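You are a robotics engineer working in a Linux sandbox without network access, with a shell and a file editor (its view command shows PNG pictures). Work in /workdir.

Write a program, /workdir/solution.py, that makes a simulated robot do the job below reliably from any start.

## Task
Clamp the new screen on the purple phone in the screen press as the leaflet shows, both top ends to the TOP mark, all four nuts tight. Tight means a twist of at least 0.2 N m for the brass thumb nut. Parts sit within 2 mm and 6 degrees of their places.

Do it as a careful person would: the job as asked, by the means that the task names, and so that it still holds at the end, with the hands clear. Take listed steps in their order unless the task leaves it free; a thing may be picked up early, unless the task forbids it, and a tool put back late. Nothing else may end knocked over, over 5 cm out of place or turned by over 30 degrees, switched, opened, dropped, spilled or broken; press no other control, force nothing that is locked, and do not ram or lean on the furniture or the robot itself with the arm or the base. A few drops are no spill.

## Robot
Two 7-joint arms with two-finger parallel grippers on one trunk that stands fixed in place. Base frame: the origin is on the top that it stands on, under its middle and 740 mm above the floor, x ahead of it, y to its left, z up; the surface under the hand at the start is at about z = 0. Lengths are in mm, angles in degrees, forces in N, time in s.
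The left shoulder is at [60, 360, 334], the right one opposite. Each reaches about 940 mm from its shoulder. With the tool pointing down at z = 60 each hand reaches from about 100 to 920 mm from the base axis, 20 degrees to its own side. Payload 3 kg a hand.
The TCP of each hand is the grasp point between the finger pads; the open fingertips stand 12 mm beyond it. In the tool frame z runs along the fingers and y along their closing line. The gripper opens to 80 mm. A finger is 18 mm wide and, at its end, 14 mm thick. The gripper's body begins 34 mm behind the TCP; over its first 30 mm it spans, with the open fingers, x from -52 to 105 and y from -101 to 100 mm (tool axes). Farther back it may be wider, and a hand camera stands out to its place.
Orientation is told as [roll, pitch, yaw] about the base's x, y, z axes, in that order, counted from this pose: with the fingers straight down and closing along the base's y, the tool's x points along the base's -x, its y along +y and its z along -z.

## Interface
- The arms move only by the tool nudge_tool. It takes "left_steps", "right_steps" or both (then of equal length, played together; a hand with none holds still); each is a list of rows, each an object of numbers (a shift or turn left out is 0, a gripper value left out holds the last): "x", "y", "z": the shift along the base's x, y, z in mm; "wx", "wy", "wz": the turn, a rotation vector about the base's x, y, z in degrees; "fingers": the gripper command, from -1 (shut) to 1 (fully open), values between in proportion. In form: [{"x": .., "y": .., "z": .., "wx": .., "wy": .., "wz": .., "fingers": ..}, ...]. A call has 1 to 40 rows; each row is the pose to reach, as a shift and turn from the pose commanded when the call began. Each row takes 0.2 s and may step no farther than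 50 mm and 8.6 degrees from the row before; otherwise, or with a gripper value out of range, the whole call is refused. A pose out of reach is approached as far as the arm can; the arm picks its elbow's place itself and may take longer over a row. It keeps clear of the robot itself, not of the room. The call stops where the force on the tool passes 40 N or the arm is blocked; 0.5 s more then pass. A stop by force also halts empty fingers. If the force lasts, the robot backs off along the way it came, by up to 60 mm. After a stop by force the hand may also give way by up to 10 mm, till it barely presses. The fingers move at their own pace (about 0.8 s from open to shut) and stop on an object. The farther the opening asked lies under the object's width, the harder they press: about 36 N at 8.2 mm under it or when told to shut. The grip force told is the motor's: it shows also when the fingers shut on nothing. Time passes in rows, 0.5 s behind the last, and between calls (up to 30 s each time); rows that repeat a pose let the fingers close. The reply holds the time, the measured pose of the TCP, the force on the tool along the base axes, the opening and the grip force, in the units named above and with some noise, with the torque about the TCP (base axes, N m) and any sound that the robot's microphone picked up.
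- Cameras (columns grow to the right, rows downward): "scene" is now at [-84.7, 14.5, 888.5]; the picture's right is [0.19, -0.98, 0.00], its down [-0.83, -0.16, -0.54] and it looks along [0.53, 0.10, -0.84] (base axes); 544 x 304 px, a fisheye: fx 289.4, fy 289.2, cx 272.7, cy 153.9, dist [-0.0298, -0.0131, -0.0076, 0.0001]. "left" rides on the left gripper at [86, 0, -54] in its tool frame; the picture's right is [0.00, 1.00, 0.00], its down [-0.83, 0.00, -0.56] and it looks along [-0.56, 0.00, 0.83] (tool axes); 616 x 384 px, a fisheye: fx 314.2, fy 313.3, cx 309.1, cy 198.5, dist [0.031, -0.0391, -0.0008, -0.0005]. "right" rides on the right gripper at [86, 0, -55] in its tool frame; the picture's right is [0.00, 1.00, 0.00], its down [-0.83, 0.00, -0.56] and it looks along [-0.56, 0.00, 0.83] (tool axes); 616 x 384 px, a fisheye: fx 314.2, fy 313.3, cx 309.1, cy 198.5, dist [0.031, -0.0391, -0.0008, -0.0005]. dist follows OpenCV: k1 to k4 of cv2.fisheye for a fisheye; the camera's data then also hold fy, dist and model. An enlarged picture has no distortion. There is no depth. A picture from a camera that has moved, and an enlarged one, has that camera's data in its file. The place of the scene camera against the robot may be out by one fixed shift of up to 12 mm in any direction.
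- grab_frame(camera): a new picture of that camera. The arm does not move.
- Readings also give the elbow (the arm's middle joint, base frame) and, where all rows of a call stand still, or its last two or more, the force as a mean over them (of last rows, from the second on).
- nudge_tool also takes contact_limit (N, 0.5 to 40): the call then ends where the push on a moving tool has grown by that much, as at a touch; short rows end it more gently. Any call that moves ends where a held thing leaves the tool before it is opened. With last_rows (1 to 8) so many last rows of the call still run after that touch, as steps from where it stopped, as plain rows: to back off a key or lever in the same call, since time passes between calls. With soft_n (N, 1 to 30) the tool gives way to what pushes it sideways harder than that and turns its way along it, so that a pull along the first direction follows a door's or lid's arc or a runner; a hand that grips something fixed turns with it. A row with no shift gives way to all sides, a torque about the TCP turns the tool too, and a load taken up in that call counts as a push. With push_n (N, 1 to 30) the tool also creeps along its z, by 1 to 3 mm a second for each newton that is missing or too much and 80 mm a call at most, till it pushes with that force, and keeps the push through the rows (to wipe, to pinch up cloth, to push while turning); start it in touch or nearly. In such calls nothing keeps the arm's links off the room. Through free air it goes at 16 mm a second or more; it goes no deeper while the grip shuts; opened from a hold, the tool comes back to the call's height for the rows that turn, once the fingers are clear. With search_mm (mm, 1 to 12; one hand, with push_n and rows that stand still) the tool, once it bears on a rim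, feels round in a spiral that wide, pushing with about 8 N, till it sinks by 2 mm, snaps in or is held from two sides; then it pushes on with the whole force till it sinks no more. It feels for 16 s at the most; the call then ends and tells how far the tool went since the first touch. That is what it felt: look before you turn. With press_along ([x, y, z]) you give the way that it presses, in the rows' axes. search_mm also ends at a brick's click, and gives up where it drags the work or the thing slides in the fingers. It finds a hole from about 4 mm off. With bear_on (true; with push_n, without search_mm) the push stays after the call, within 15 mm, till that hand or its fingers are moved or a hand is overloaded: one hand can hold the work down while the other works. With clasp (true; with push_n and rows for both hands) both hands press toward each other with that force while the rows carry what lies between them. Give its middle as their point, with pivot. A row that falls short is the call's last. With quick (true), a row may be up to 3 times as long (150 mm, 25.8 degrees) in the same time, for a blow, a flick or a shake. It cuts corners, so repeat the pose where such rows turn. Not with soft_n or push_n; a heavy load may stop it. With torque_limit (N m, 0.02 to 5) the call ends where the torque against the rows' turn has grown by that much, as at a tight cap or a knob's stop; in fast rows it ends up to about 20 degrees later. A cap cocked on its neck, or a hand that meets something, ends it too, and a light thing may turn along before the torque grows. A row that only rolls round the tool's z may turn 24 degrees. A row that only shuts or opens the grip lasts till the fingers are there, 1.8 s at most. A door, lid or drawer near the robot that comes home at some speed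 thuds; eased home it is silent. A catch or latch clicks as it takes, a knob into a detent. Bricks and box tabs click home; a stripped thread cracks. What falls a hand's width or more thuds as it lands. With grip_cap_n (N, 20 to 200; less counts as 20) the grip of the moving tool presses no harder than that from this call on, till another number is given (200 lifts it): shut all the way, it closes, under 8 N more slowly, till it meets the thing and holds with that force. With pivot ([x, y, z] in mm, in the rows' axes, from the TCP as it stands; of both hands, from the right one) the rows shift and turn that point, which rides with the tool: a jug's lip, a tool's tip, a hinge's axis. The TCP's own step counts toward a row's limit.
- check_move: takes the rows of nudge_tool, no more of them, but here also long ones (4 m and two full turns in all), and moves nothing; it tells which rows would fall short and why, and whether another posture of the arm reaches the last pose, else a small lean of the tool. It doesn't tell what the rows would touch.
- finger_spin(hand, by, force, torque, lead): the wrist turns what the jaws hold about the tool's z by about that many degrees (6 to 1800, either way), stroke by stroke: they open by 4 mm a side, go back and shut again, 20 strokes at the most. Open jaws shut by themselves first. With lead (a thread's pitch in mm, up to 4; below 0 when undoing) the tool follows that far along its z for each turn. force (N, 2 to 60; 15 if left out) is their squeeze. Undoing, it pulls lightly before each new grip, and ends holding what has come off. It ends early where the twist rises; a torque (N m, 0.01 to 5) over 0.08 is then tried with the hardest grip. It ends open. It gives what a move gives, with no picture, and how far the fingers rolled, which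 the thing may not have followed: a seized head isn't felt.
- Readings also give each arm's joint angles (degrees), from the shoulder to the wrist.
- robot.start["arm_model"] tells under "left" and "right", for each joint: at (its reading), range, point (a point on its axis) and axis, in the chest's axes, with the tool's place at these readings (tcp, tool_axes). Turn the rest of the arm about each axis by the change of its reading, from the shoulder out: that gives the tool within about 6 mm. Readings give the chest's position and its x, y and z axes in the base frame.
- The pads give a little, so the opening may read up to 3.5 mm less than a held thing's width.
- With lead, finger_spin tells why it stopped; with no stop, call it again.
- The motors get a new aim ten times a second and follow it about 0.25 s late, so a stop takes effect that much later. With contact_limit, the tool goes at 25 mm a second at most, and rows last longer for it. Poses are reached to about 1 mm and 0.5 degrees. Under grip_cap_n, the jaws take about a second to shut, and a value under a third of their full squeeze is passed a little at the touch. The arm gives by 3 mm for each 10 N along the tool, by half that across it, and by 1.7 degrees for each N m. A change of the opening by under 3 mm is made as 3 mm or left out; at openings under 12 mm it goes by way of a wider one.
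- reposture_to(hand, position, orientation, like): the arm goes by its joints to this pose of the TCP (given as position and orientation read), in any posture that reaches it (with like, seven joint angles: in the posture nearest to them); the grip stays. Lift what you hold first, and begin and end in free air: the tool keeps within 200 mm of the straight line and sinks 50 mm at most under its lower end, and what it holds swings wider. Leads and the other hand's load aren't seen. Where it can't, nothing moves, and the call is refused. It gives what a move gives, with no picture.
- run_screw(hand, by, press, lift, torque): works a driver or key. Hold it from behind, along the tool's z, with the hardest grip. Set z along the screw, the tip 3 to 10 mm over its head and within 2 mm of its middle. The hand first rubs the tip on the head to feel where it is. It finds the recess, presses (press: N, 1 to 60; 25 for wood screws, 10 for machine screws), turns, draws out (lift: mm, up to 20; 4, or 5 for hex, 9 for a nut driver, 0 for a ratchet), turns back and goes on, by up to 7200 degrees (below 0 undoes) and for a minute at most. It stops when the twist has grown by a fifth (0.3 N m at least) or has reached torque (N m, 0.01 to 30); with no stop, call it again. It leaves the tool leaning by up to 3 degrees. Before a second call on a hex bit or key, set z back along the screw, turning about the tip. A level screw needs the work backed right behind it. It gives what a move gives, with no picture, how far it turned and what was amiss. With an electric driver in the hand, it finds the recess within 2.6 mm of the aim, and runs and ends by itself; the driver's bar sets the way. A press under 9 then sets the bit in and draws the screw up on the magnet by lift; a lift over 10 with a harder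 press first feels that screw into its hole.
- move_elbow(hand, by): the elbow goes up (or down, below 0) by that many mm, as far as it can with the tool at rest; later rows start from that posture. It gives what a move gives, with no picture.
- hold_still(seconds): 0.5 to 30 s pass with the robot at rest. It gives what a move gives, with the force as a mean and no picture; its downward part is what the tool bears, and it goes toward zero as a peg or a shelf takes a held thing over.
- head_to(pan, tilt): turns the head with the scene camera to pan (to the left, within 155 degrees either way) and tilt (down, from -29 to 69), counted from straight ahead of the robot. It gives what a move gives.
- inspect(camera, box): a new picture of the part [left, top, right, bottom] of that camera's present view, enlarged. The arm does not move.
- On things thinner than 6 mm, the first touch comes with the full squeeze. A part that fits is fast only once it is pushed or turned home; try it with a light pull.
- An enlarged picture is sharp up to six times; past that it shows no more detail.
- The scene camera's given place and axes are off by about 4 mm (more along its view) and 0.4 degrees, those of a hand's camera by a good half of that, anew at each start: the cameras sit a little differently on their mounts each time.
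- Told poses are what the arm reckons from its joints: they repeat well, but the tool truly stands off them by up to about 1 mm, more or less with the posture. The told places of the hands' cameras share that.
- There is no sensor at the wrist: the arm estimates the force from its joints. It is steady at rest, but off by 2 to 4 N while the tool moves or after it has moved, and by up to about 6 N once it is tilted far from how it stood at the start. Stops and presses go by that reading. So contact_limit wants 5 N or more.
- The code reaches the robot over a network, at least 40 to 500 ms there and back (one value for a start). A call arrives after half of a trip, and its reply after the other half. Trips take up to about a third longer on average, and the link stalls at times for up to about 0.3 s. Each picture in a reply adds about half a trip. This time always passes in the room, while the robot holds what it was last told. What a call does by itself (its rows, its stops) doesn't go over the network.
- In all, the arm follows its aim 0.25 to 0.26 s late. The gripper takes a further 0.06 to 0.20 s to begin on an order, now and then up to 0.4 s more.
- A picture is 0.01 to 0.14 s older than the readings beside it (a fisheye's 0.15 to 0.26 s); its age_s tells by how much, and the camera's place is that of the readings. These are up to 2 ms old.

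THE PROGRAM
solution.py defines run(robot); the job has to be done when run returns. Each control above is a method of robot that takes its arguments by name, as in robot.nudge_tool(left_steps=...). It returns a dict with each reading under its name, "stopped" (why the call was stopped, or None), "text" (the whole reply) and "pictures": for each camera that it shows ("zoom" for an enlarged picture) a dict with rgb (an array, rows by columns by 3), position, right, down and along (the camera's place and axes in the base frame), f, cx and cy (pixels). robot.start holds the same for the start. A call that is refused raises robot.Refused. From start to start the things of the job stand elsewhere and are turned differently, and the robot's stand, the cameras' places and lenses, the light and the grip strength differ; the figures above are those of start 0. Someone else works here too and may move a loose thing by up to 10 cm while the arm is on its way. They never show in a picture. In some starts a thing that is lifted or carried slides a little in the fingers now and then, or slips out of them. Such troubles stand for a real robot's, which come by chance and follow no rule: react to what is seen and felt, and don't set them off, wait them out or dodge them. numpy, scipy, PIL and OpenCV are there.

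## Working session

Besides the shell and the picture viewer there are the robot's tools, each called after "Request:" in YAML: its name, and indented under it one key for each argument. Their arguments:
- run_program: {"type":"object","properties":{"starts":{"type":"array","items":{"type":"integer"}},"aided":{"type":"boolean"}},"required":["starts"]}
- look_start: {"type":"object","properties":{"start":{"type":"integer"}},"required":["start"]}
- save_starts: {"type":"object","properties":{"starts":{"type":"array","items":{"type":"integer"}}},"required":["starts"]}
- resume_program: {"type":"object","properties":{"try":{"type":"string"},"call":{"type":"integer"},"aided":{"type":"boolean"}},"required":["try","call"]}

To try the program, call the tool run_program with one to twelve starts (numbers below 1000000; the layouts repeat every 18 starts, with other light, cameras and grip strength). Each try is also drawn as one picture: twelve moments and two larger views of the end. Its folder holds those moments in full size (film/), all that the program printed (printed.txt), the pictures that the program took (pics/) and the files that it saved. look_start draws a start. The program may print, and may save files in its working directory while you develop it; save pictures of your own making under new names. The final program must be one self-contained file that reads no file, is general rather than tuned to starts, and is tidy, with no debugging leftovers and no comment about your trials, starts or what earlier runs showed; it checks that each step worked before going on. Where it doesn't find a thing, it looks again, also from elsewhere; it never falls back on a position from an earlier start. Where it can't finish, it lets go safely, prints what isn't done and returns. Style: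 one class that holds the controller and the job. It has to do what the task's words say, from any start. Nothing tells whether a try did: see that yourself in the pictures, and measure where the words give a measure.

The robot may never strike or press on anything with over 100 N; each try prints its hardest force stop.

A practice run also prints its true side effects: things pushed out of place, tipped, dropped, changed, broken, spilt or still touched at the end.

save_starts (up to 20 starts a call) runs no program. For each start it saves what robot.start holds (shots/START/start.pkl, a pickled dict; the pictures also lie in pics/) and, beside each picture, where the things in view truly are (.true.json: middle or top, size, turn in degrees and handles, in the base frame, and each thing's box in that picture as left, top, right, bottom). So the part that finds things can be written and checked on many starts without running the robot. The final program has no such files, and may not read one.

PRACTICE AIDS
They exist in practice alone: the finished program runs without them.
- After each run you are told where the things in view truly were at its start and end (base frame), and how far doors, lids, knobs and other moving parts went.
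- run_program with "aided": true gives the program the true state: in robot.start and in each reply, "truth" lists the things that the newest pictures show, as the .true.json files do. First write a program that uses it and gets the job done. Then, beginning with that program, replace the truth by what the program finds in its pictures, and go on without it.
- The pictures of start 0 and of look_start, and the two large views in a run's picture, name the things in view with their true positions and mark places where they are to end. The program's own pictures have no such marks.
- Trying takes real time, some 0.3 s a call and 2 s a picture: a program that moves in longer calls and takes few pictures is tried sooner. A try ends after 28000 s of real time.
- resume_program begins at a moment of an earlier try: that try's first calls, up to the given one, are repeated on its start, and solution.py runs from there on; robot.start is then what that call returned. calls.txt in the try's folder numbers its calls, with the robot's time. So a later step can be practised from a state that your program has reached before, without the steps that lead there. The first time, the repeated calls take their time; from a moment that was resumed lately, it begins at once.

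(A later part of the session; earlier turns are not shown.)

```bash
cd /workdir && sed -n 1,420p job.py
```

```text
from vis import *
# ------------------------------------------------------------------------------------ hands and arms

HANDS = {'left': 1, 'right': -1}
DOWN = turn(y=180)
TIP = 12.3  # the fingertips stand this far beyond the TCP
ELBOW_SPAN = -465, 415  # the range of y in which an elbow is clear of what stands beside the table
STRETCH = 20  # the most rows that are played between two looks at the elbow
AT_EASE = [0, -20, 0, 150, 0, 50, 0]  # the joint angles of an arm that points straight ahead and down


def tool_pose(place, yaw=0., pitch=0., roll=0.):
    return shift(*place) @ turn(z=yaw) @ turn(y=pitch) @ turn(x=roll) @ DOWN


def raised(pose, by):
    return moved(pose, UP * by)


def raised_solid(solid, by):
    return raised(solid[0], by), *solid[1:]


def backed(pose, by):
    return pose @ shift(z=-by)


def grip_width(kind, grasp):
    return SIZE[kind][2 if abs(grasp[2, 1]) > 0.7 else 1]


def yaw_and_lean(pose):
    lean = unit(np.cross(-UP, pose[:3, 2])) * angle(-UP, pose[:3, 2])
    return heading(-(turn(*-lean) @ pose)[:3, 0]), lean


def make_arm(start, hand):
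    """An arm as it stands at the joint angles 'at': a point and the axis of each joint, and the tool's pose."""
    model, chest = start['arm_model'][hand], shift(*start['chest position'])
    return SimpleNamespace(at=np.array(model['at']), range=np.array(model['range']), points=apply(chest, model['point']),
                           axes=unit(model['axis']), tool=chest @ pose_of(model['tcp'], model['tool_axes']))


def arm_joints(arm, angles):
    """The points and axes of the joints, and the tool's pose, at other joint angles."""
    pose, points, axes = np.eye(4), [], []
    for point, axis, change in zip(arm.points, arm.axes, angles - arm.at):
        points.append(apply(pose, point))
        axes.append(pose[:3, :3] @ axis)
        pose = pose @ shift(*point) @ turn(*axis * change) @ shift(*-point)
    return np.array(points), np.array(axes), pose @ arm.tool


def tracked(arm, angles, goal, swing=0):
    """The joint angles at a pose nearby, reached by their least turns; swing turns them further, round the resting tool."""
    for idle_turn in (swing, 0, 0)[:2 + bool(swing)]:
        points, axes, tool = arm_joints(arm, angles)
        rates = np.c_[np.cross(axes, place_of(tool) - points) / 300, axes].T
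        miss = np.r_[np.degrees(place_of(goal) - place_of(tool)) / 300, rotation_between(tool, goal)]
        idle = np.linalg.svd(rates)[2][-1]
        angles = (angles + rates.T @ np.linalg.solve(rates @ rates.T + 1e-4 * np.eye(6), miss)
                  + idle_turn * idle * np.sign(np.linalg.det(np.r_[rates, [idle]])))
    return angles


def arm_room(arm, angles):
    """How far a posture is from the walls, the post and the table, from the joints' ends and from being wound up."""
    shoulder, elbow, wrist = arm_joints(arm, angles)[0][[1, 3, 4]]
    swivel = angle(*np.cross(wrist - shoulder, [UP, elbow - shoulder]))
    beyond = np.abs(angles - arm.range.mean(1)) - np.ptp(arm.range, axis=1) / 2
    return min(elbow[1] - ELBOW_SPAN[0], ELBOW_SPAN[1] - elbow[1], distance(POST, elbow) - 85, wrist[2] - 135,
               12 - 2 * beyond.max(), 75 - swivel, *80 - np.abs(angles[[2, 4]]))


def postures(arm, angles, poses, least_room, swing=0):
    """The joint angles at each of the poses in turn, for as long as the arm has room."""
    course = itertools.accumulate(poses, lambda last, pose: tracked(arm, last, pose, swing), initial=angles)
    return list(itertools.takewhile(lambda posture: arm_room(arm, posture) > least_room, course))[1:]


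@functools.cache
def hand_balls(opening):
    """The hand as small balls (x, y, z, radius) in the tool frame."""
    balls = [grid(np.linspace(-9, 9, 5), side * (opening / 2 + np.linspace(0, np.interp(z, (-22, -6), (26, 14)), 4)), [z], 2 * (z < -6))
             for side in (-1, 1) for z in (TIP, 7, 2, -3, -9, -15, -22, -29)]
    balls += [grid(np.linspace(-20, 20, 5), np.linspace(-96, 96, 21), [-39], 5),
              grid((-22, 22), np.linspace(-92, 92, 11), (-60, -90), 10),
              grid((-47, -36), (-11, 0, 11), (-45, -60, -75), 5)]
    balls += [grid([x], (-14, 0, 14), [z], 6) for x, z in ((92, -53), (98, -60), (104, -68), (92, -75), (80, -60), (60, -75))]
    balls += [grid([x * np.cos(a)], [x * np.sin(a)], [z], 25) for a in np.arange(12) * np.pi / 6
              for x, z in ((65, -125), (30, -170), (45, -215), (30, -260))]
    return np.concatenate(balls)


def finger_solids(pose, opening):
    return [box((-9, 9), side * (opening / 2 + np.array([0.5, out])), zs, 0, pose)
            for side in (-1, 1) for out, zs in ((14, (-6, TIP)), (24, (-34, -6)))]


def crowding(gap):
    """What a narrow gap adds to the cost of a plan."""
    return np.interp(gap, (0, 1.4, 3, 8), (4, 1, 0.3, 0)) if gap > 0.4 else np.inf


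def overhang(kind, grasp, pose):
    """How far the fingertips reach below a part that they hold in a pose."""
    return height_span(kind, pose)[0] - min(apply(pose @ grasp, (x, 0, TIP))[2] for x in (-9, 9))


# ------------------------------------------------------------------------------------------- the job

# The steps of the leaflet: each part, and the seat of its middle in the press's frame.
STEPS = ([('phone', shift(z=4)), ('screen', shift(z=9)), ('pad', shift(z=15))]
         + [('sleeve', shift(x, y, PLATE_TOP + 11)) for x, y in STUDS]
         + [('bar', shift(x, 0, PLATE_TOP + 27) @ turn(z=90)) for x in (38, -38)]
         + [('washer', shift(x, y, PLATE_TOP + 33.5)) for x, y in STUDS]
         + [('nut', shift(x, y, PLATE_TOP + 42.5)) for x, y in STUDS])
# How high over a part's underside the fingertips may end, the best first.
TIP_HEIGHT = {'phone': (1.5,), 'screen': (-0.8, 0.5), 'pad': (2, 5, 7.5), 'sleeve': (11, 15), 'bar': (2, 5, 7.5),
              'washer': (-1, 0.8), 'nut': (3, 7, 10.5)}
# The pitches of the tool, and its places along the part, with which a part can be put in its seat.
DIRECT_GRASPS = {'phone': ((0, 12, -12), (0, 12, -12, 21, -21)), 'screen': ((0,), (0, 12, -12, 21, -21)),
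                 'pad': ((0, 15, -15, 30), (0, 20, -20)), 'sleeve': ((0, 15, -15, 30), (0,)), 'nut': ((0,), (0,)),
                 'bar': ((0, 15, -15, 30, -30), (0, 20, -20, 38, -38)), 'washer': ((0, 12, -12, 18, -18, 25, -25), (0,))}
PARKED = {'left': tool_pose((370, 365, 630)), 'right': tool_pose((370, -360, 660))}
THIN = ('screen', 'washer')  # where these lie on a bare top, the fingertips feel down to it
NUT_GRIP = 8.5  # the height of the TCP over the middle of a nut that it turns
JAW_GAP = 3.5  # between each open finger and the part
TABLE_TOP = box((-300, 900), (-900, 900), (-200, 0))
TABLE = (290, 0), (350, 560)  # the middle and the half sizes of the area that is searched
SPOTS = [np.array([x, y, 10]) for y in (-420, -250, -80, 80, 250, 420) for x in (200, 410)]  # where the hands search
TRAVEL_FLOOR = 34  # no loose part stands higher
TRIES = 20


def hover(plan):
    """The two poses through which a hand comes in to take a part, and the lift that clears the part's neighbours."""
    pose = plan.part.pose @ plan.grasp
    lift = max(height_span(plan.part.kind, plan.part.pose)[1] + 6, TRAVEL_FLOOR) + TIP + 3 - pose[2, 3]
    return backed(pose, lift / -pose[2, 2] + 8), backed(pose, lift), lift


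class ScreenClamping:
    """Steers the two arms and does the job. A step that fails raises RuntimeError and is tried again."""

    def __init__(self, robot):
        self.robot, self.reading = robot, dict(robot.start)
        self.lens = {name: make_camera(picture) for name, picture in robot.start['pictures'].items()}
        self.aim = {hand: self.tool(hand) for hand in HANDS}  # the commanded poses, from which rows are counted
        self.mount = {hand: inverse(self.tool(hand)) @ self.lens[hand].pose for hand in HANDS}
        self.arms = {hand: make_arm(robot.start, hand) for hand in HANDS}
        self.shoulder = {hand: arm.points[1] for hand, arm in self.arms.items()}
        self.mount_error = {hand: np.eye(4) for hand in HANDS}
        self.scene_error = np.eye(4)
        self.press = self.mat = self.leaflet = None  # the mat's frame is that of the press as first seen
        self.press_seen_by = {}
        self.parts, self.ribs = [], []
        self.laid_out = {}  # where a kind of part has lain on its ribs
        self.dragged = []  # the ways in which the part that is wanted has been drawn so far
        self.snags = []  # where the fingertips have met something that is not known otherwise
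        self.barred = {hand: [] for hand in HANDS}  # poses that the arm has turned out not to reach
        self.hand = None  # the hand at work; the other one is parked
        self.held = self.grasp = None  # the part in it, and the tool's pose in that part's frame
        self.press_lost = False
        self.troubles = 0  # how often the present step has gone wrong; each time its part is looked at from another side
        self.unsure = False  # whether a part may have come to lie in its seat unseen

    # -------------------------------------------------------------------------------------- controls

    def call(self, control, **arguments):
        reply = getattr(self.robot, control)(**arguments)
        self.reading.update(reply)
        return reply

    def tool(self, hand=None):
        hand = hand or self.hand
        roll, pitch, yaw = self.reading[hand + '_orientation']
        return tool_pose(self.reading[hand + '_position'], yaw, pitch, roll)

    def opening(self):
        return self.reading[self.hand + '_grip_width']

    def joints(self):
        return np.array(self.reading[self.hand + '_joint angles'])

    def rows(self, poses, **extra):
        start, rotation, rows = self.aim[self.hand], np.zeros(3), []
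        for pose in poses:
            short = rotation_between(start, pose)
            rotation = min((short, short - 360 * unit(short)), key=lambda way: np.linalg.norm(way - rotation))
            step = map(float, (*place_of(pose) - place_of(start), *rotation))
            rows.append(dict(zip(('x', 'y', 'z', 'wx', 'wy', 'wz'), step), **extra))
        return {self.hand + '_steps': rows}

    def follow(self, poses, opening=None, **options):
        """Moves the tool through the poses; returns why it was stopped, if it was."""
        fingers = {} if opening is None else {'fingers': min(opening / 40 - 1, 1.)}
        stopped = self.call('nudge_tool', **self.rows(poses, **fingers), **options)['stopped']
        way = [self.aim[self.hand], *poses]
        self.aim[self.hand] = self.tool() if stopped else poses[-1]
        if stopped and "row's line" in stopped:
            line_of_rows = [moved(a, share * (b - a)[:3, 3]) for a, b in zip(way, poses) for share in np.linspace(0, 1, 20)]
            self.aim[self.hand] = min(line_of_rows, key=lambda pose: np.linalg.norm((pose - self.tool())[:3, 3]))
        return stopped

    def set_fingers(self, opening, **options):
        return self.follow([self.aim[self.hand]], opening, **options)

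    def zoom(self, name, place, radius):
        """An enlarged picture round a place."""
        lens = self.lens[name] if name == 'scene' else posed(self.lens[name], self.tool(name) @ self.mount[name])
        size = np.array(lens.image.shape[1::-1])
        half = min(radius * lens.focus[0] / np.linalg.norm(place - place_of(lens.pose)), size[1] / 2)
        middle = np.clip(project(lens, place), half, size - half)
        camera = make_camera(self.call('inspect', camera=name, box=[int(v) for v in (*middle - half, *middle + half)])['pictures']['zoom'])
        return posed(camera, self.scene_error @ camera.pose if name == 'scene' else camera.pose @ self.mount_error[name])

    # ---------------------------------------------------------------------------- the room, as known

    def floor_at(self, place):
        return MAT_TOP if distance(mat_solid(self.mat), np.r_[place[:2], 1.5]) < 0 else 0

    def underside(self, part):
        return max(height_span(part.kind, part.pose)[0], self.floor_at(place_of(part.pose)))

    def things(self, without=None):
        """The solids that stand on the table, apart from the robot."""
        solids = [] if self.leaflet is None else [leaflet_solid(self.leaflet)]
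        if self.press is not None:
            solids += press_solids(self.press)
        return solids + [part_solid(part.kind, part.pose) for part in self.parts if part is not without and part is not self.held]

    def obstacles(self, without=None):
        solids = self.things(without) + self.ribs + self.snags + ROBOT_FEET + ROBOT_UPRIGHTS + [TABLE_TOP]
        return solids if self.mat is None else solids + [mat_solid(self.mat), *peg_solids(self.mat)]

    def seated_solids(self, but_colour=None):
        return [part_solid(part.kind, part.pose) for part in self.parts if part.seated and COLOUR[part.kind] != but_colour]

    def supports(self, kind):
        """The solids that a part may have come to lie on."""
        others = [part_solid(part.kind, part.pose) for part in self.parts if part.seated or part.kind != kind and part.pose[2, 2] > 0.99]
        return press_solids(self.press) + others + self.ribs + [mat_solid(self.mat), *peg_solids(self.mat)]

    def at_press(self, part, within):
        return distance(press_solids(self.press)[0], place_of(part.pose) * (1, 1, 0)) < within

    def floors(self, kind, near, place):
        """The heights on which a part at a place may rest; from afar its ribs cannot be told from the mat."""
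        heights = {RIB_TOP} if kind in RIBS else set()
        if near or not heights:
            heights.add(self.floor_at(place))
        for solid in press_solids(self.press)[:1] + self.seated_solids():
            if distance(solid, np.r_[place[:2], solid[0][2, 3]]) < 20:
                heights.add(round(top_of(solid), 1))
        return sorted(heights)

    # --------------------------------------------------------------------------------------- motion

    def arm_bearing(self, hand, pose):
        """The direction in which the arm points, and the yaw of the tool counted on from the middle of the wrist's range."""
        bearing = heading(apply(pose, (0, 0, -207)) - self.shoulder[hand])
        middle = bearing - 45 * HANDS[hand]
        return bearing, middle, wrap(yaw_and_lean(pose)[0] - middle)

    def arm_shape(self, hand, pose):
        """With the elbow up: the wrist's distance from the shoulder, the upper arm's lean, the forearm's roll, the wrist's bend."""
        plane = turn(z=self.arm_bearing(hand, pose)[0])
        outward = np.cross(np.cross(pose[:3, 2], plane[:3, 0]), pose[:3, 2])
        wrist = apply(pose, (0, 0, -207)) - 88 * unit(outward) - self.shoulder[hand]
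        span = np.clip(np.linalg.norm(wrist), 70, 719)
        upper, fore = np.degrees(np.arccos(np.clip((span ** 2 + np.array([-47600, 47600])) / span / (653, 786), -1, 1)))
        down, aside, along = pose[:3, 2] @ (plane @ turn(y=angle(wrist, UP) + fore + 12.1))[:3, :3]
        return span, angle(wrist, UP) - upper - 14.6, heading((max(down - 0.1, 0.1), abs(aside))), heading((along, down))

    def strain(self, hand, pose, turning=False):
        """How near its limits the arm is in a pose: 0 at ease, 1 and over beyond them."""
        (bearing, _, twist), (span, lean, roll, bend) = self.arm_bearing(hand, pose), self.arm_shape(hand, pose)
        beside = np.linalg.norm((apply(pose, (0, 0, -250)) - self.shoulder[hand] * (1, -1, 1))[:2])  # from the other shoulder
        fold = 30 if turning else 60 if hand == 'left' else 110  # a tightly folded arm does not turn a nut on the spot
        strains = [(abs(twist) - 100) / 55, (span - 640) / 76, (300 - span) / fold, (235 - beside) / 60,
                   (roll - 40) / 35, (-5 - bend) / 22]
        if hand == 'left':  # its elbow swings out toward the wall where the upper arm leans back
            strains.append(316 * np.sin(np.radians(lean)) * np.sin(np.radians(bearing)) / 45)
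        return max(0, *strains)

    def between(self, start, goal, step=40, twist=8):
        """The poses on the straight way, turning as the wrist's range allows."""
        ends = [np.r_[place_of(pose), sum(self.arm_bearing(self.hand, pose)[1:]), yaw_and_lean(pose)[1]] for pose in (start, goal)]
        way = ends[1] - ends[0]
        count = int(max(np.linalg.norm(way[:3]) / step, np.hypot(way[3], np.linalg.norm(way[4:]) * 1.1) / twist)) + 1
        return [shift(*p[:3]) @ turn(*p[4:]) @ turn(z=p[3]) @ DOWN for p in np.linspace(*ends, count + 1)[1:]]

    def moving_balls(self):
        """The hand with what it holds, or with the room that it takes in opening."""
        load = part_balls(self.held.kind, inverse(self.grasp)) if self.held else hand_balls(80)
        return np.concatenate([hand_balls(round(self.opening())), load])

    def next_stretch(self, angles, start, poses):
        """The postures through which the elbow should swing at the start, and those at the next poses while it has room."""
        arm, free = self.arms[self.hand], clearance([start], self.moving_balls(), self.obstacles()) > 7
        least, swings, best = min(0 if free else -15, arm_room(arm, angles) - 1), [[]], ([], [])
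        for way in (-25, 25) * int(free):
            swing = postures(arm, angles, [start] * 8, least, way)
            swings += [swing[:count + 1] for count in range(len(swing))]
        for swing in sorted(swings, key=lambda swing: abs([angles, *swing][-1][2]) + 35 * bool(swing)):
            if len(best[1]) < len(poses[:STRETCH]):
                best = max(best, (swing, postures(arm, [angles, *swing][-1], poses[:STRETCH], least)), key=lambda way: len(way[1]))
        return best

    def in_reach(self, poses):
        """Whether the arm can follow the poses, with room for its elbow."""
        angles, done = self.joints(), 0
        while done < len(poses):
            _, ahead = self.next_stretch(angles, [self.aim[self.hand], *poses][done], poses[done:])
            if not ahead:
                return False
            angles, done = ahead[-1], done + len(ahead)
        picked = [poses[i] for i in np.unique(np.linspace(0, len(poses) - 1, 40).round().astype(int))]
        return self.hand + ' hand would fall short' not in self.robot.check_move(**self.rows(picked))

    def routes(self, goal):
        """Ways to the goal that keep clear of everything known, the simplest first."""
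        start, balls = self.aim[self.hand], self.moving_balls()
        solids = self.obstacles() + [raised_solid(TABLE_TOP, TRAVEL_FLOOR)]
        hub = np.array([390, -40 * HANDS[self.hand], 160])
        stops = [start, raised(start, max(130 - start[2, 3], 1)), moved(start, hub - place_of(start)),
                 moved(goal, hub - place_of(goal)), raised(goal, max(130 - goal[2, 3], 1)), goal]
        tight = min(8, *[clearance([pose], balls, solids) - 1 for pose in (start, goal)])
        limit = max(1, self.strain(self.hand, start) + 0.05)

        @functools.cache
        def gap(i, j):
            """The least gap on a leg, away from the ends of the way, where it may be tight."""
            poses = self.between(stops[i], stops[j], 15, 6)
            if max(self.strain(self.hand, pose) for pose in poses) >= limit or clearance(poses, balls, solids) < tight:
                return -np.inf
            inner = [pose for pose in poses if all(np.linalg.norm(place_of(pose - end)) > 30 for end in (start, goal))]
            return clearance(inner, balls, solids) if inner and tight < 8 else 8

        for roomy, count in itertools.product((True, False), range(5)):
            for vias in itertools.combinations(range(1, 5), count):
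                legs = list(zip((0, *vias), (*vias, 5)))
                if all(gap(*leg) >= tight for leg in legs) and all(gap(*leg) >= 8 for leg in legs) == roomy:
                    yield [pose for i, j in legs for pose in self.between(stops[i], stops[j])]

    def repose(self, pose, posture):
        """Takes the arm by its joints to a pose, in the posture nearest to the one given."""
        orientation = Rotation.from_matrix((pose @ DOWN)[:3, :3]).as_euler('xyz', degrees=True)
        if self.call('reposture_to', hand=self.hand, position=place_of(pose).tolist(), orientation=orientation.tolist(),
                     like=list(map(float, posture)))['stopped']:
            raise RuntimeError('the %s arm does not change its posture' % self.hand)
        self.aim[self.hand] = pose

    def mind_elbow(self, poses=()):
        """Swings the elbow up, or to where it has room for the poses; returns how many of them may be played from there."""
        pose, arm = self.aim[self.hand], self.arms[self.hand]
        swing, ahead = self.next_stretch(self.joints(), pose, poses or [pose])
        with contextlib.suppress(self.robot.Refused):
            for posture in swing:
                self.repose(pose, posture)
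        return len(postures(arm, self.joints(), poses[:len(ahead)], min(-15, arm_room(arm, self.joints()) - 1)))

    def play(self, poses, opening=None):
        left = list(poses)
        while left:
            count = self.mind_elbow(left) if len(poses) > 4 else len(poses)
            if not count:
                raise RuntimeError('the %s elbow has no room' % self.hand)
            stopped = self.follow(left[:count] + left[-1:] * 2 * (count >= len(left)), opening)
            del left[:count]
            if stopped:
                raise RuntimeError('a move was ' + stopped)
        lag = place_of(self.tool()) - place_of(poses[-1])
        if np.linalg.norm(lag) > 6:
            raise RuntimeError('the arm fell short')
        if len(poses) > 3:  # after a longer free move the tool stands close to its aim, so the record of that is set right
            self.aim[self.hand] = moved(poses[-1], 0.4 * lag, 0.4 * rotation_between(poses[-1], self.tool()))

    def try_travel(self, goal, opening=None, then=()):
        """Goes to the goal and on through further poses, if there is a way; returns whether there was."""
        self.mind_elbow()
        for poses in itertools.islice(self.routes(goal), 4):
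            if self.in_reach([*poses, *then]):
                self.play([*poses, *then], opening)
                return True
        return False

    def travel(self, goal, opening=None, then=(), bound_for=None):
        """Goes to the goal and on; where that fails, the pose that the hand is bound for stays barred."""
        self.barred[self.hand].append(goal if bound_for is None else bound_for)
        if not self.try_travel(goal, opening, then):
            raise RuntimeError('there is no free way for the %s hand' % self.hand)
        self.barred[self.hand].pop()

    def glide(self, goal, step=20):
        self.play(self.between(self.aim[self.hand], goal, step))

    def feel_down(self, goal, step=2., force=8):
        """Goes slowly to the goal, unless something is touched; returns the height that is left."""
        poses = self.between(self.aim[self.hand], goal, step)
        for first in range(0, len(poses), 40):
            if self.follow(poses[first:first + 40], contact_limit=force):
                break
        return self.tool()[2, 3] - goal[2, 3]

    def gate(self):
        """The pose through which the hand leaves and enters its parking place."""
        return tool_pose((460, self.shoulder[self.hand][1], 270))

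    def park(self):
        if self.hand:
            self.travel(self.gate())
            self.glide(PARKED[self.hand], 45)
            self.mind_elbow()
            self.hand = None

    def use(self, hand):
        if hand != self.hand:
            self.park()
```

```bash
cd /workdir && sed -n 420,800p job.py
```

```text
            self.park()
            self.hand = hand
            self.glide(self.gate(), 45)

    # --------------------------------------------------------------------------------------- seeing

    def overview(self, pan):
        """Pictures of the whole table from the head."""
        self.park()
        self.call('head_to', pan=pan, tilt=66)
        self.lens['scene'] = make_camera(self.call('grab_frame', camera='scene')['pictures']['scene'])
        return [self.zoom('scene', np.array([290, y, 0]), 275) for y in (0, 260, -260)]

    def get_bearings(self):
        """Finds the press, the leaflet and the parts."""
        for self.hand in sorted(HANDS, key=lambda hand: -abs(self.tool(hand)[1, 3])):
            self.park()
        for pan in (0, 15, -15):
            cameras = self.overview(pan)
            found = [hit for camera in cameras for hit in detect(camera, 'press', *TABLE)]
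            leaflet, score = locate(self.lens['scene'], 'leaflet', [shift(500) @ turn(z=yaw) for yaw in range(-12, 13, 3)],
                                    220, (20, 20, 1, .5, .5, 5))
            if found and score > SEEN:
                break
        else:
            raise RuntimeError('the press or the leaflet is not to be seen')
        seen = levelled(max(found, key=lambda hit: hit[1])[0])
        self.leaflet, self.press = leaflet, seen
        self.calibrate('right')
        self.press = self.mat = self.press_seen_by['right']
        self.scene_error = self.press @ inverse(seen @ turn(z=180 * (self.press[:3, 0] @ seen[:3, 0] < 0)))
        cameras = [posed(camera, self.scene_error @ camera.pose) for camera in cameras]
        leaflet = moved(self.scene_error @ leaflet, -UP * self.scene_error[2, 3])
        self.leaflet = fit(cameras, 'leaflet', leaflet, 8, (20, 20, .5, .3, .3, 5))[0]
        for camera in cameras:
            self.take_stock(camera, *TABLE)
        return True

    def calibrate(self, hand):
        """Looks at the press from three sides, to measure it and how the hand's camera really sits."""
        self.use(hand)
        cameras, presses = [], []
        above = tool_pose(place_of(self.press) + (0, 0, 125))
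        middle = self.arm_bearing(hand, above)[1]
        for twists in ((-85, -60, -40), (0, 15, -15), (85, 60, 40)):
            if not any(self.try_travel(moved(above, rotation=UP * (middle + twist)), 80) for twist in twists):
                continue
            camera = self.zoom(hand, place_of(self.press), 115)
            guesses = [shift(*self.press[:2, 3], BED_TOP + z) @ turn(z=heading(self.press[:3, 0]) + yaw)
                       for z in (-5, 0, 5) for yaw in (-2, 0, 2)]
            press, score = locate(camera, 'press', guesses, 25, (10, 10, 10, 2, 2, 3), self.seated_solids())
            if score > SEEN:
                cameras.append(camera)
                presses.append(press)
        if len(cameras) < 2:
            raise RuntimeError('the %s hand does not see the press' % hand)
        error, press = hand_eye(cameras, presses, self.seated_solids())
        if not self.press_seen_by:
            press = press @ max((np.eye(4), turn(z=180)), key=lambda way: sum(map(lettering, cameras, presses @ way)))
        self.mount_error[hand], self.press_seen_by[hand] = error, press

    def use_calibrated(self, hand):
        if hand not in self.press_seen_by:
            self.calibrate(hand)
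        self.use(hand)

    def occluders(self, near):
        fingers = finger_solids(self.tool(), self.opening()) if near else []
        return [leaflet_solid(self.leaflet), *ROBOT_FEET, *press_solids(self.press), *self.seated_solids(), *fingers]

    def take_stock(self, camera, centre, half):
        """Brings the list of loose parts up to date from a picture; returns those that it shows."""
        near = place_of(camera.pose)[2] < 500
        occluders = self.occluders(near)
        for kind in ('phone', 'screen', 'pad', 'bar', 'nut', 'sleeve', 'washer'):
            if not self.wanted(kind):
                continue
            floors = functools.partial(self.floors, kind, near)
            bed = [box((-59, 59), (-26, 26), (-1, 0), 0, self.press)] * (kind in ('screen', 'washer'))
            carriers = press_solids(self.press)[:1] + self.seated_solids(COLOUR[kind]) * int(near)
            hits = detect(camera, kind, centre, half, floors, occluders + bed, carriers)
            for part in self.loose(kind) if near else ():
                place = place_of(part.pose)
                if in_view(camera, place, occluders):
                    part.score *= 0.7
                    if all(np.linalg.norm(place - place_of(pose)) > 4 or score < SURE for pose, score in hits):
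                        hits.append(locate(camera, kind, [part.pose], 10, NEAR, occluders))
                        hits.append(find_part(camera, kind, place, 10, heading(part.pose[:3, 0]) + YAWS, floors(place), occluders))
            for pose, score in sorted(hits, key=lambda hit: hit[1]):
                if score > (SURE if near else SEEN):
                    self.note(kind, pose, score, camera)
            occluders += [part_solid(kind, part.pose) for part in self.loose(kind) if kind not in ROUND or part.camera is camera]
        return [part for part in self.parts if part.camera is camera]

    def note(self, kind, pose, score, camera):
        """Enters a sighting in the list of parts, which keeps the surest of each kind."""
        near = place_of(camera.pose)[2] < 500
        pose, floors = in_order(camera, kind, pose, near), self.floors(kind, near, place_of(pose))
        pose = at_rest(camera, kind, pose, floors, self.supports(kind)) if near else on_floor(camera, kind, pose, floors, 25)
        twins = [part for part in self.parts if part.kind == kind and np.linalg.norm((part.pose - pose)[:2, 3]) < 13]
        if any(twin.seated or twin.score > score and not near for twin in twins):
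            return
        for twin in twins:
            self.forget(twin)
        self.parts.append(SimpleNamespace(kind=kind, pose=pose, score=score + 0.1 * near, seated=False, camera=camera))
        for part in sorted(self.loose(kind), key=lambda part: -part.score)[self.wanted(kind):]:
            self.forget(part)
        if near and pose[2, 3] < RIB_TOP:  # no rib can be where a part lies that low
            self.ribs = [rib for rib in self.ribs if distance(rib, place_of(pose)) > 4]
        if near and kind in RIBS and abs(height_span(kind, pose)[0] - RIB_TOP) < 0.1:
            (places, x, y), foot = RIBS[kind], moved(self.mat, (*(pose - self.mat)[:2, 3], -BED_TOP))
            self.laid_out[kind] = pose
            ribs = [box((along - x, along + x), (-y, y), (0, RIB_TOP), 0, foot) for along in places]
            self.ribs = [old for old in self.ribs if all(np.linalg.norm((old[0] - new[0])[:2, 3]) > 15 for new in ribs)] + ribs

    def wanted(self, kind):
        return sum(step[0] == kind for step in STEPS) - sum(part.kind == kind and part.seated for part in self.parts)

    def loose(self, kind):
        return [part for part in self.parts if part.kind == kind and not part.seated and part is not self.held]

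    def forget(self, part):
        self.parts = [other for other in self.parts if other is not part]

    def viewpoints(self, hand, place, height, like=None):
        """Poses from which a hand's camera looks at a place, the easiest and clearest first."""
        found, spots = [], place + circle(8, 2, 6)[:, 0]
        around = [solid for solid in self.things() if 1 < distance(solid, place) < 90]
        for yaw, (pitch, roll) in itertools.product(range(0, 360, 15), ((0, 0), (20, 0), (-20, 0), (0, 20), (0, -20), (40, 0))):
            pose = tool_pose(place, yaw, pitch, roll) @ shift(z=-height)
            strain = self.strain(hand, pose)
            if strain < 1:
                away = 0 if like is None else np.linalg.norm(rotation_between(like, pose)) / 90
                blocked = hidden(spots, place_of(pose @ self.mount[hand]), around).mean()
                found.append((strain ** 2 + away + np.hypot(pitch, roll) / 30 + 4 * blocked, pose))
        balls, solids = hand_balls(80), self.obstacles()
        return (pose for _, pose in sorted(found, key=lambda item: item[0]) if clearance([pose], balls, solids) > 8)

    def look_at(self, place, height, radius, like=None):
        """A picture of a place by the hand at work."""
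        for pose in itertools.islice(self.viewpoints(self.hand, place, height, like), 0, 24, 3):
            if self.try_travel(pose, 80):
                return self.zoom(self.hand, place, radius)
        raise RuntimeError('the %s hand finds no place to look from' % self.hand)

    def examine(self, part, like):
        """Looks closely at a loose part and its neighbours; returns the part as it lies now."""
        place, (height, radius) = place_of(part.pose), (95, 60) if part.kind in ROUND else (120, 90)
        camera = self.look_at(place, height, radius, moved(like, rotation=UP * 100 * self.troubles))
        for other in sorted(self.take_stock(camera, place, 1.3 * radius), key=lambda other: np.linalg.norm(place_of(other.pose) - place)):
            if other.kind == part.kind and np.linalg.norm(place_of(other.pose) - place) < 25:
                return other
        self.forget(part)
        self.look_around(place)
        raise RuntimeError('the %s is not where it was' % part.kind)

    def look_around(self, place):
        self.take_stock(self.look_at(place, 190, 150, self.tool()), place, 190)

    def easier_hand(self, place, turning=False):
        return min(HANDS, key=lambda hand: min(self.strain(hand, tool_pose(place, yaw), turning) for yaw in range(0, 360, 45))
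                   + 0.3 * (hand != self.hand))

    def search(self, kind):
        """Looks for a kind of part from the head, and then from the hands, spot by spot."""
        for part in self.parts:
            part.score *= 0.8
        for pan in (0, -25, 25):
            for camera in self.overview(pan):
                self.take_stock(camera, *TABLE)
            if self.loose(kind):
                return
        self.use_calibrated(self.easier_hand(place_of(self.press) + 100 * UP))
        self.look_for(kind, place_of(self.press), np.arange(0, 180, 6))
        for place in SPOTS:
            if not self.loose(kind):
                self.use_calibrated(self.easier_hand(place + 100 * UP))
                with contextlib.suppress(RuntimeError):
                    self.look_around(place)
        if not self.loose(kind):
            raise RuntimeError('no %s is to be found' % kind)

    # ------------------------------------------------------------------------------------- planning

    def room_for(self, kind, grasp, pose, solids):
        """The least gap that the hand has at a part, coming in open, shutting on it or lifting it."""
        tool, width = pose @ grasp, grip_width(kind, grasp)
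        poses = [tool, raised(tool, 15), raised(tool, 40)] + [backed(tool, by) for by in (15, 40) if tool[2, 2] > -0.99]
        pads = grid(np.linspace(-9, 9, 5), (2 - width / 2, width / 2 - 2), [TIP], -0.5)
        return clearance(poses, hand_balls(width + 2 * JAW_GAP), solids) if clearance([tool], pads, solids) > 0.4 else 0

    def is_barred(self, hand, pose):
        marks = (0, 0, -250), (0, 100, -50)
        return any(np.abs(apply(pose, marks) - apply(other, marks)).max() < 12 for other in self.barred[hand])

    def plans(self, part, options, direct=False, hands=HANDS):
        """The options (cost, grasp, where the part may be put) that a hand has room and reach for, the cheapest first."""
        solids, queue, order = self.obstacles(part), [], itertools.count()

        def offer(cost, check, *choice):
            if cost < np.inf:
                heapq.heappush(queue, (cost, next(order), check, choice))

        def effort(hand, pose, lift, turning=False):
            strain = max(self.strain(hand, pose, turning), self.strain(hand, raised(pose, lift)))
            return strain ** 2 if strain < 1 else np.inf

        def check_pick(cost, hand, grasp, targets):
            if self.held or not self.is_barred(hand, part.pose @ grasp):
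                gap = 15 if self.held else self.room_for(part.kind, grasp, part.pose, solids)
                offer(cost + crowding(gap), choose_targets, hand, grasp, targets)

        def choose_targets(cost, hand, grasp, targets):
            for target in targets:
                twist = angle(target[:3, :3] @ grasp[:3, 0], part.pose[:3, :3] @ grasp[:3, 0])
                offer(cost + effort(hand, target @ grasp, 70, direct and part.kind == 'nut') + twist / 2000, check_put, hand, grasp, target)

        def check_put(cost, hand, grasp, target):
            gap = self.room_for(part.kind, grasp, raised(target, max(overhang(part.kind, grasp, target) + 0.5, 1.5)), solids)
            offer(cost + crowding(gap), None, hand, grasp, target)

        for hand, (cost, grasp, targets) in itertools.product(hands, options):
            change = 0.4 * (hand != self.hand) + 0.4 * (hand not in self.press_seen_by)
            offer(cost + change + (0 if self.held else effort(hand, part.pose @ grasp, 45)), check_pick, hand, grasp, targets)
        while queue:
            cost, _, check, choice = heapq.heappop(queue)
            if check:
                check(cost, *choice)
                continue
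            hand, grasp, target = choice
            if not self.is_barred(hand, target @ grasp) and (self.held or not self.is_barred(hand, part.pose @ grasp)):
                yield SimpleNamespace(cost=cost, part=part, hand=hand, grasp=grasp, target=target, direct=direct)

    def grasps(self, kind, pitches, offsets, on_edge=False):
        """(cost, grasp) for the ways to take a part from its upper side."""
        height = SIZE[kind][1 if on_edge else 2]
        tips = (height - 7,) if on_edge else TIP_HEIGHT[kind]
        for (rank, tip), yaw, pitch, along in itertools.product(
                enumerate(tips), range(0, 360, 15 if kind in ROUND else 180), pitches, offsets):
            corner = 9 * np.sin(np.radians(abs(pitch))) * (kind != 'washer' or rank > 0)  # beside a rib it may hang lower
            z = tip - height / 2 + TIP * np.cos(np.radians(pitch)) + corner
            yield 0.8 * rank + abs(pitch) / 15 + abs(along) / 30, tool_pose((along, 0, z), yaw, pitch)

    def side_grasps(self, part):
        """(cost, grasp) for the ways to take a round part that does not stand upright, with the jaws level."""
        pose, floor = part.pose, self.underside(part)
        for spin, pitch, tip in itertools.product(range(0, 360, 30 if pose[2, 2] < -0.98 else 180), range(-50, 51, 4), (1.2, 3.5, 6.5)):
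            tool = tool_pose(place_of(pose), heading(pose[:3, 1]) - 90 + spin, pitch)
            depth = (floor + tip + 9 * abs(tool[2, 0]) - pose[2, 3]) / -tool[2, 2] + TIP
            if depth < TIP - 2:
                yield abs(pitch) / 60 + tip - 1.2, inverse(pose) @ backed(tool, max(depth, 3))

    def direct_plans(self, part, seat):
        """Plans by which the part goes straight to its seat."""
        kind, grasps = part.kind, []
        step = 30 if kind in ROUND else 360 if kind in MARKINGS else 180
        targets = [self.press @ seat @ turn(z=yaw) for yaw in range(0, 360, step)]
        if part.pose[2, 2] > 0.7:
            grasps = self.grasps(kind, *DIRECT_GRASPS[kind])
        elif kind == 'nut':
            grasps = [(cost + 5 + 3 * grasp[2, 2], grasp) for cost, grasp in self.side_grasps(part) if grasp[2, 2] < -0.25]
        return self.plans(part, [(cost, grasp, targets) for cost, grasp in grasps], True)

    def free_places(self, part, lean):
        """Poses in which a part may be set down in the open, leaning so (a turn in its own frame)."""
        solids = self.things(part) + self.ribs + peg_solids(self.mat) + ROBOT_FEET
        spots = apply(self.mat, list(itertools.product(range(-300, 301, 15), range(-180, 166, 15), [6 - BED_TOP])))
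        room = np.min([distance(solid, spots) for solid in solids], 0)
        merit = np.minimum(room, 55) - 0.08 * np.linalg.norm(spots - (380, 0, 0), axis=1)
        edge, poses, used = distance(mat_solid(self.mat @ shift(z=5)), spots * (1, 1, 0) + UP * 6.5), [], []
        merit[(room < SIZE[part.kind][1] / 2 + 10) | (edge > 0) & (edge < SIZE[part.kind][1] / 2 + 10)] = -np.inf
        for spot in spots[np.argsort(-merit)[:np.isfinite(merit).sum()]]:
            if len(used) < 6 and all(np.linalg.norm(spot - other) > 70 for other in used):
                floor = self.floor_at(spot)
                for yaw in range(0, 360, 30):
                    pose = shift(*spot[:2], floor - height_span(part.kind, lean)[0]) @ turn(z=yaw) @ lean
                    balls = part_balls(part.kind, pose)
                    inside = distance(mat_solid(self.mat), balls[:, :3] * (1, 1, 0) + UP * 1.5) < 0
                    if (inside == (floor > 0)).all() and clearance([np.eye(4)], balls, solids) > 8:
                        poses.append(pose)
                        used += [spot] * (not used or used[-1] is not spot)
        return poses

    def resting_places(self, part):
        """Poses in which a part may be laid flat and taken up again; a phone or a screen goes back on its ribs."""
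        kind, solids, home = part.kind, self.obstacles(part), self.laid_out.get(part.kind)
        plain = [grasp for cost, grasp in self.grasps(kind, (0,), (0,)) if cost < 1][::2]
        places = [home] if kind in MARKINGS and home is not None else []
        places = [home for home in places if clearance([home], part_balls(kind, np.eye(4)), self.things(part)) > 5]
        return [pose for pose in places + self.free_places(part, np.eye(4))
                if any(self.room_for(kind, grasp, pose, solids) > 0.4 for grasp in plain)]

    def tilting_options(self, part, lean, spots, offsets=(0,)):
        """(cost, grasp, targets) for the ways to take a round part by its side and set it down at the spots."""
        for (cost, grasp), offset in itertools.product(self.side_grasps(part), offsets) if spots else ():
            grasp = shift(z=offset) @ grasp
            spin = min((turn(z=way - heading(grasp[:3, 1])) for way in (90, -90)), key=lambda spin: (spots[0] @ spin @ grasp)[2, 2])
            if self.room_for(part.kind, grasp, spots[0] @ spin, [raised_solid(TABLE_TOP, -1.5)]) > 0:
                yield cost + lean / 10 + abs(offset) / 8, grasp, np.array(spots) @ spin

    def round_options(self, part):
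        """Ways to set down a round part that does not stand upright: nearer to upright, or else as it lies in a handier place."""
        kind, pose, solids = part.kind, part.pose, self.obstacles(part)
        tilt, floor = angle(pose[:3, 2], UP), self.underside(part)
        rests = [(90, 1)] if tilt > 130 else [(0, 1), (180, -1)] if kind == 'sleeve' else [(0, 1)]
        leans = (0, 5, 10, 15) if tilt > 130 else (0, 20, 35, 50) if kind == 'washer' else (0, 7, 14, 20)
        options = [option for (rest, way), lean in itertools.product(rests, leans)
                   for option in self.tilting_options(part, lean, self.free_places(part, turn(y=rest + way * lean)))]
        righting = [grasp for _, grasp, _ in sorted(options, key=lambda option: option[0])[:8]]

        def handy(spot):
            return any(min(self.strain(hand, spot @ grasp) for hand in HANDS) < 0.7 and self.room_for(kind, grasp, spot, solids) > 0.9
                       for grasp in righting)

        spots = [spot for spot in self.free_places(part, turn(y=tilt)) if np.linalg.norm((spot - pose)[:2, 3]) > 30]
        spots = list(filter(handy, spots)) or spots
        detour = 15 if handy(pose) else 5
        options += [(cost + detour, *rest) for cost, *rest in self.tilting_options(part, 0, spots, (0, 4, -4) if kind == 'sleeve' else (0,))]
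        if kind == 'sleeve' or kind == 'nut' and abs(tilt - 90) < 10:  # by its ends
            for way, pitch, aside in itertools.product((90, 270), (0, 15, -15, 30), (0, 4, -4)):
                tool = tool_pose((*pose[:2, 3], floor + 1.5 + TIP + 9 * abs(np.sin(np.radians(pitch)))), heading(pose[:3, 2]) + way, pitch)
                options.append((detour + abs(pitch) / 30 + abs(aside) / 8, inverse(pose) @ tool @ shift(x=aside), spots))
        return options

    def staging_plans(self, part):
        """Plans by which a part that lies badly is set down in the open, so that it comes to rest as it should."""
        kind, pose, options = part.kind, part.pose, []
        offsets = (0,) if kind in ROUND else (0, 22, -22, 44, -44) + (58, -58) * (kind == 'bar')
        if kind in ROUND and pose[2, 2] < 0.9:
            options = self.round_options(part)
        elif kind in ('bar', 'pad') and pose[2, 2] < 0.7:
            side = turn(x=90 * np.sign(pose[2, 1]))
            for roll in (34, 31):
                targets = [target for way in (1, -1) for target in self.free_places(part, side @ turn(x=way * roll))]
                options += [(cost + 34 - roll, inverse(side) @ grasp, targets)
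                            for cost, grasp in self.grasps(kind, (0, 15, -15, 30), offsets, True)]
        if pose[2, 2] > 0.7:
            targets = self.resting_places(part)
            options += [(cost, grasp, targets) for cost, grasp in self.grasps(kind, (0, 15, -15, 30, -30, 42, -42), offsets)]
        return self.plans(part, [(cost + 5, grasp, targets) for cost, grasp, targets in options])

    def plans_for(self, part, seat):
        yield from self.direct_plans(part, seat)
        yield from self.staging_plans(part)

    def feasible(self, plan):
        """Asks the robot whether the arm at work reaches the poses of a plan, and bars one that it does not."""
        pick, put = plan.part.pose @ plan.grasp, plan.target @ plan.grasp
        for pose, above in [(pick, hover(plan)[0])] * (not self.held) + [(put, raised(put, 70))]:
            down_and_up = self.between(above, pose, 25) + self.between(pose, raised(pose, 50), 25)
            if not any(self.in_reach(way + down_and_up) for way in itertools.islice(self.routes(above), 2)):
                self.barred[plan.hand].append(pose)
                return False
        return True

    # ------------------------------------------------------------------------------------- handling

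    def sight_again(self, part):
        """Checks from just above a part that it still lies there, and measures it from both pictures."""
        kind, free = part.kind, 0.02 if part.kind in ROUND else 1.5
        camera = self.zoom(self.hand, place_of(part.pose), 0.6 * SIZE[kind][0] + 20)
        hiding = finger_solids(self.tool(), self.opening()) + self.things(part)
        pose, _ = fit([part.camera, camera], kind, part.pose, 3.5, (3, 3, 3, free, free, free), hiding)
        if fit([camera], kind, pose, 1.5, (1, 1, .3, .1, .1, .3), hiding)[1] < 0.45:
            raise RuntimeError('the %s has moved' % kind)
        part.pose = at_rest(part.camera, kind, pose, self.floors(kind, True, place_of(pose)), self.supports(kind))
        return part.pose

    def pick(self, plan):
        part, (above, near, top) = plan.part, hover(plan)
        self.travel(above, grip_width(part.kind, plan.grasp) + 2 * JAW_GAP, [near], part.pose @ plan.grasp)
        pose = self.sight_again(part) @ plan.grasp
        overlap = height_span(part.kind, part.pose)[1] - apply(pose, (0, 0, TIP))[2]
        deeper = 1.5 * (part.kind in THIN and clearance([backed(pose, -1.5)], hand_balls(round(self.opening())), self.supports(part.kind)) < -0.3)
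        if self.feel_down(backed(pose, -deeper), 2) - deeper > max(2, overlap - 8.5):
            self.snags += [box((-7, 7), side * (self.opening() / 2 + np.array([3, 12])), (TIP, TIP + 2), 0, self.tool()) for side in (-1, 1)]
            raise RuntimeError('a finger met something beside the ' + part.kind)
        self.snags, self.dragged = [], []
        for _ in range(3):  # fingertips that rub on the mat may be stopped on their way
            if not self.set_fingers(0, grip_cap_n=22 if part.kind in ('screen', 'pad') else 200):
                break
```

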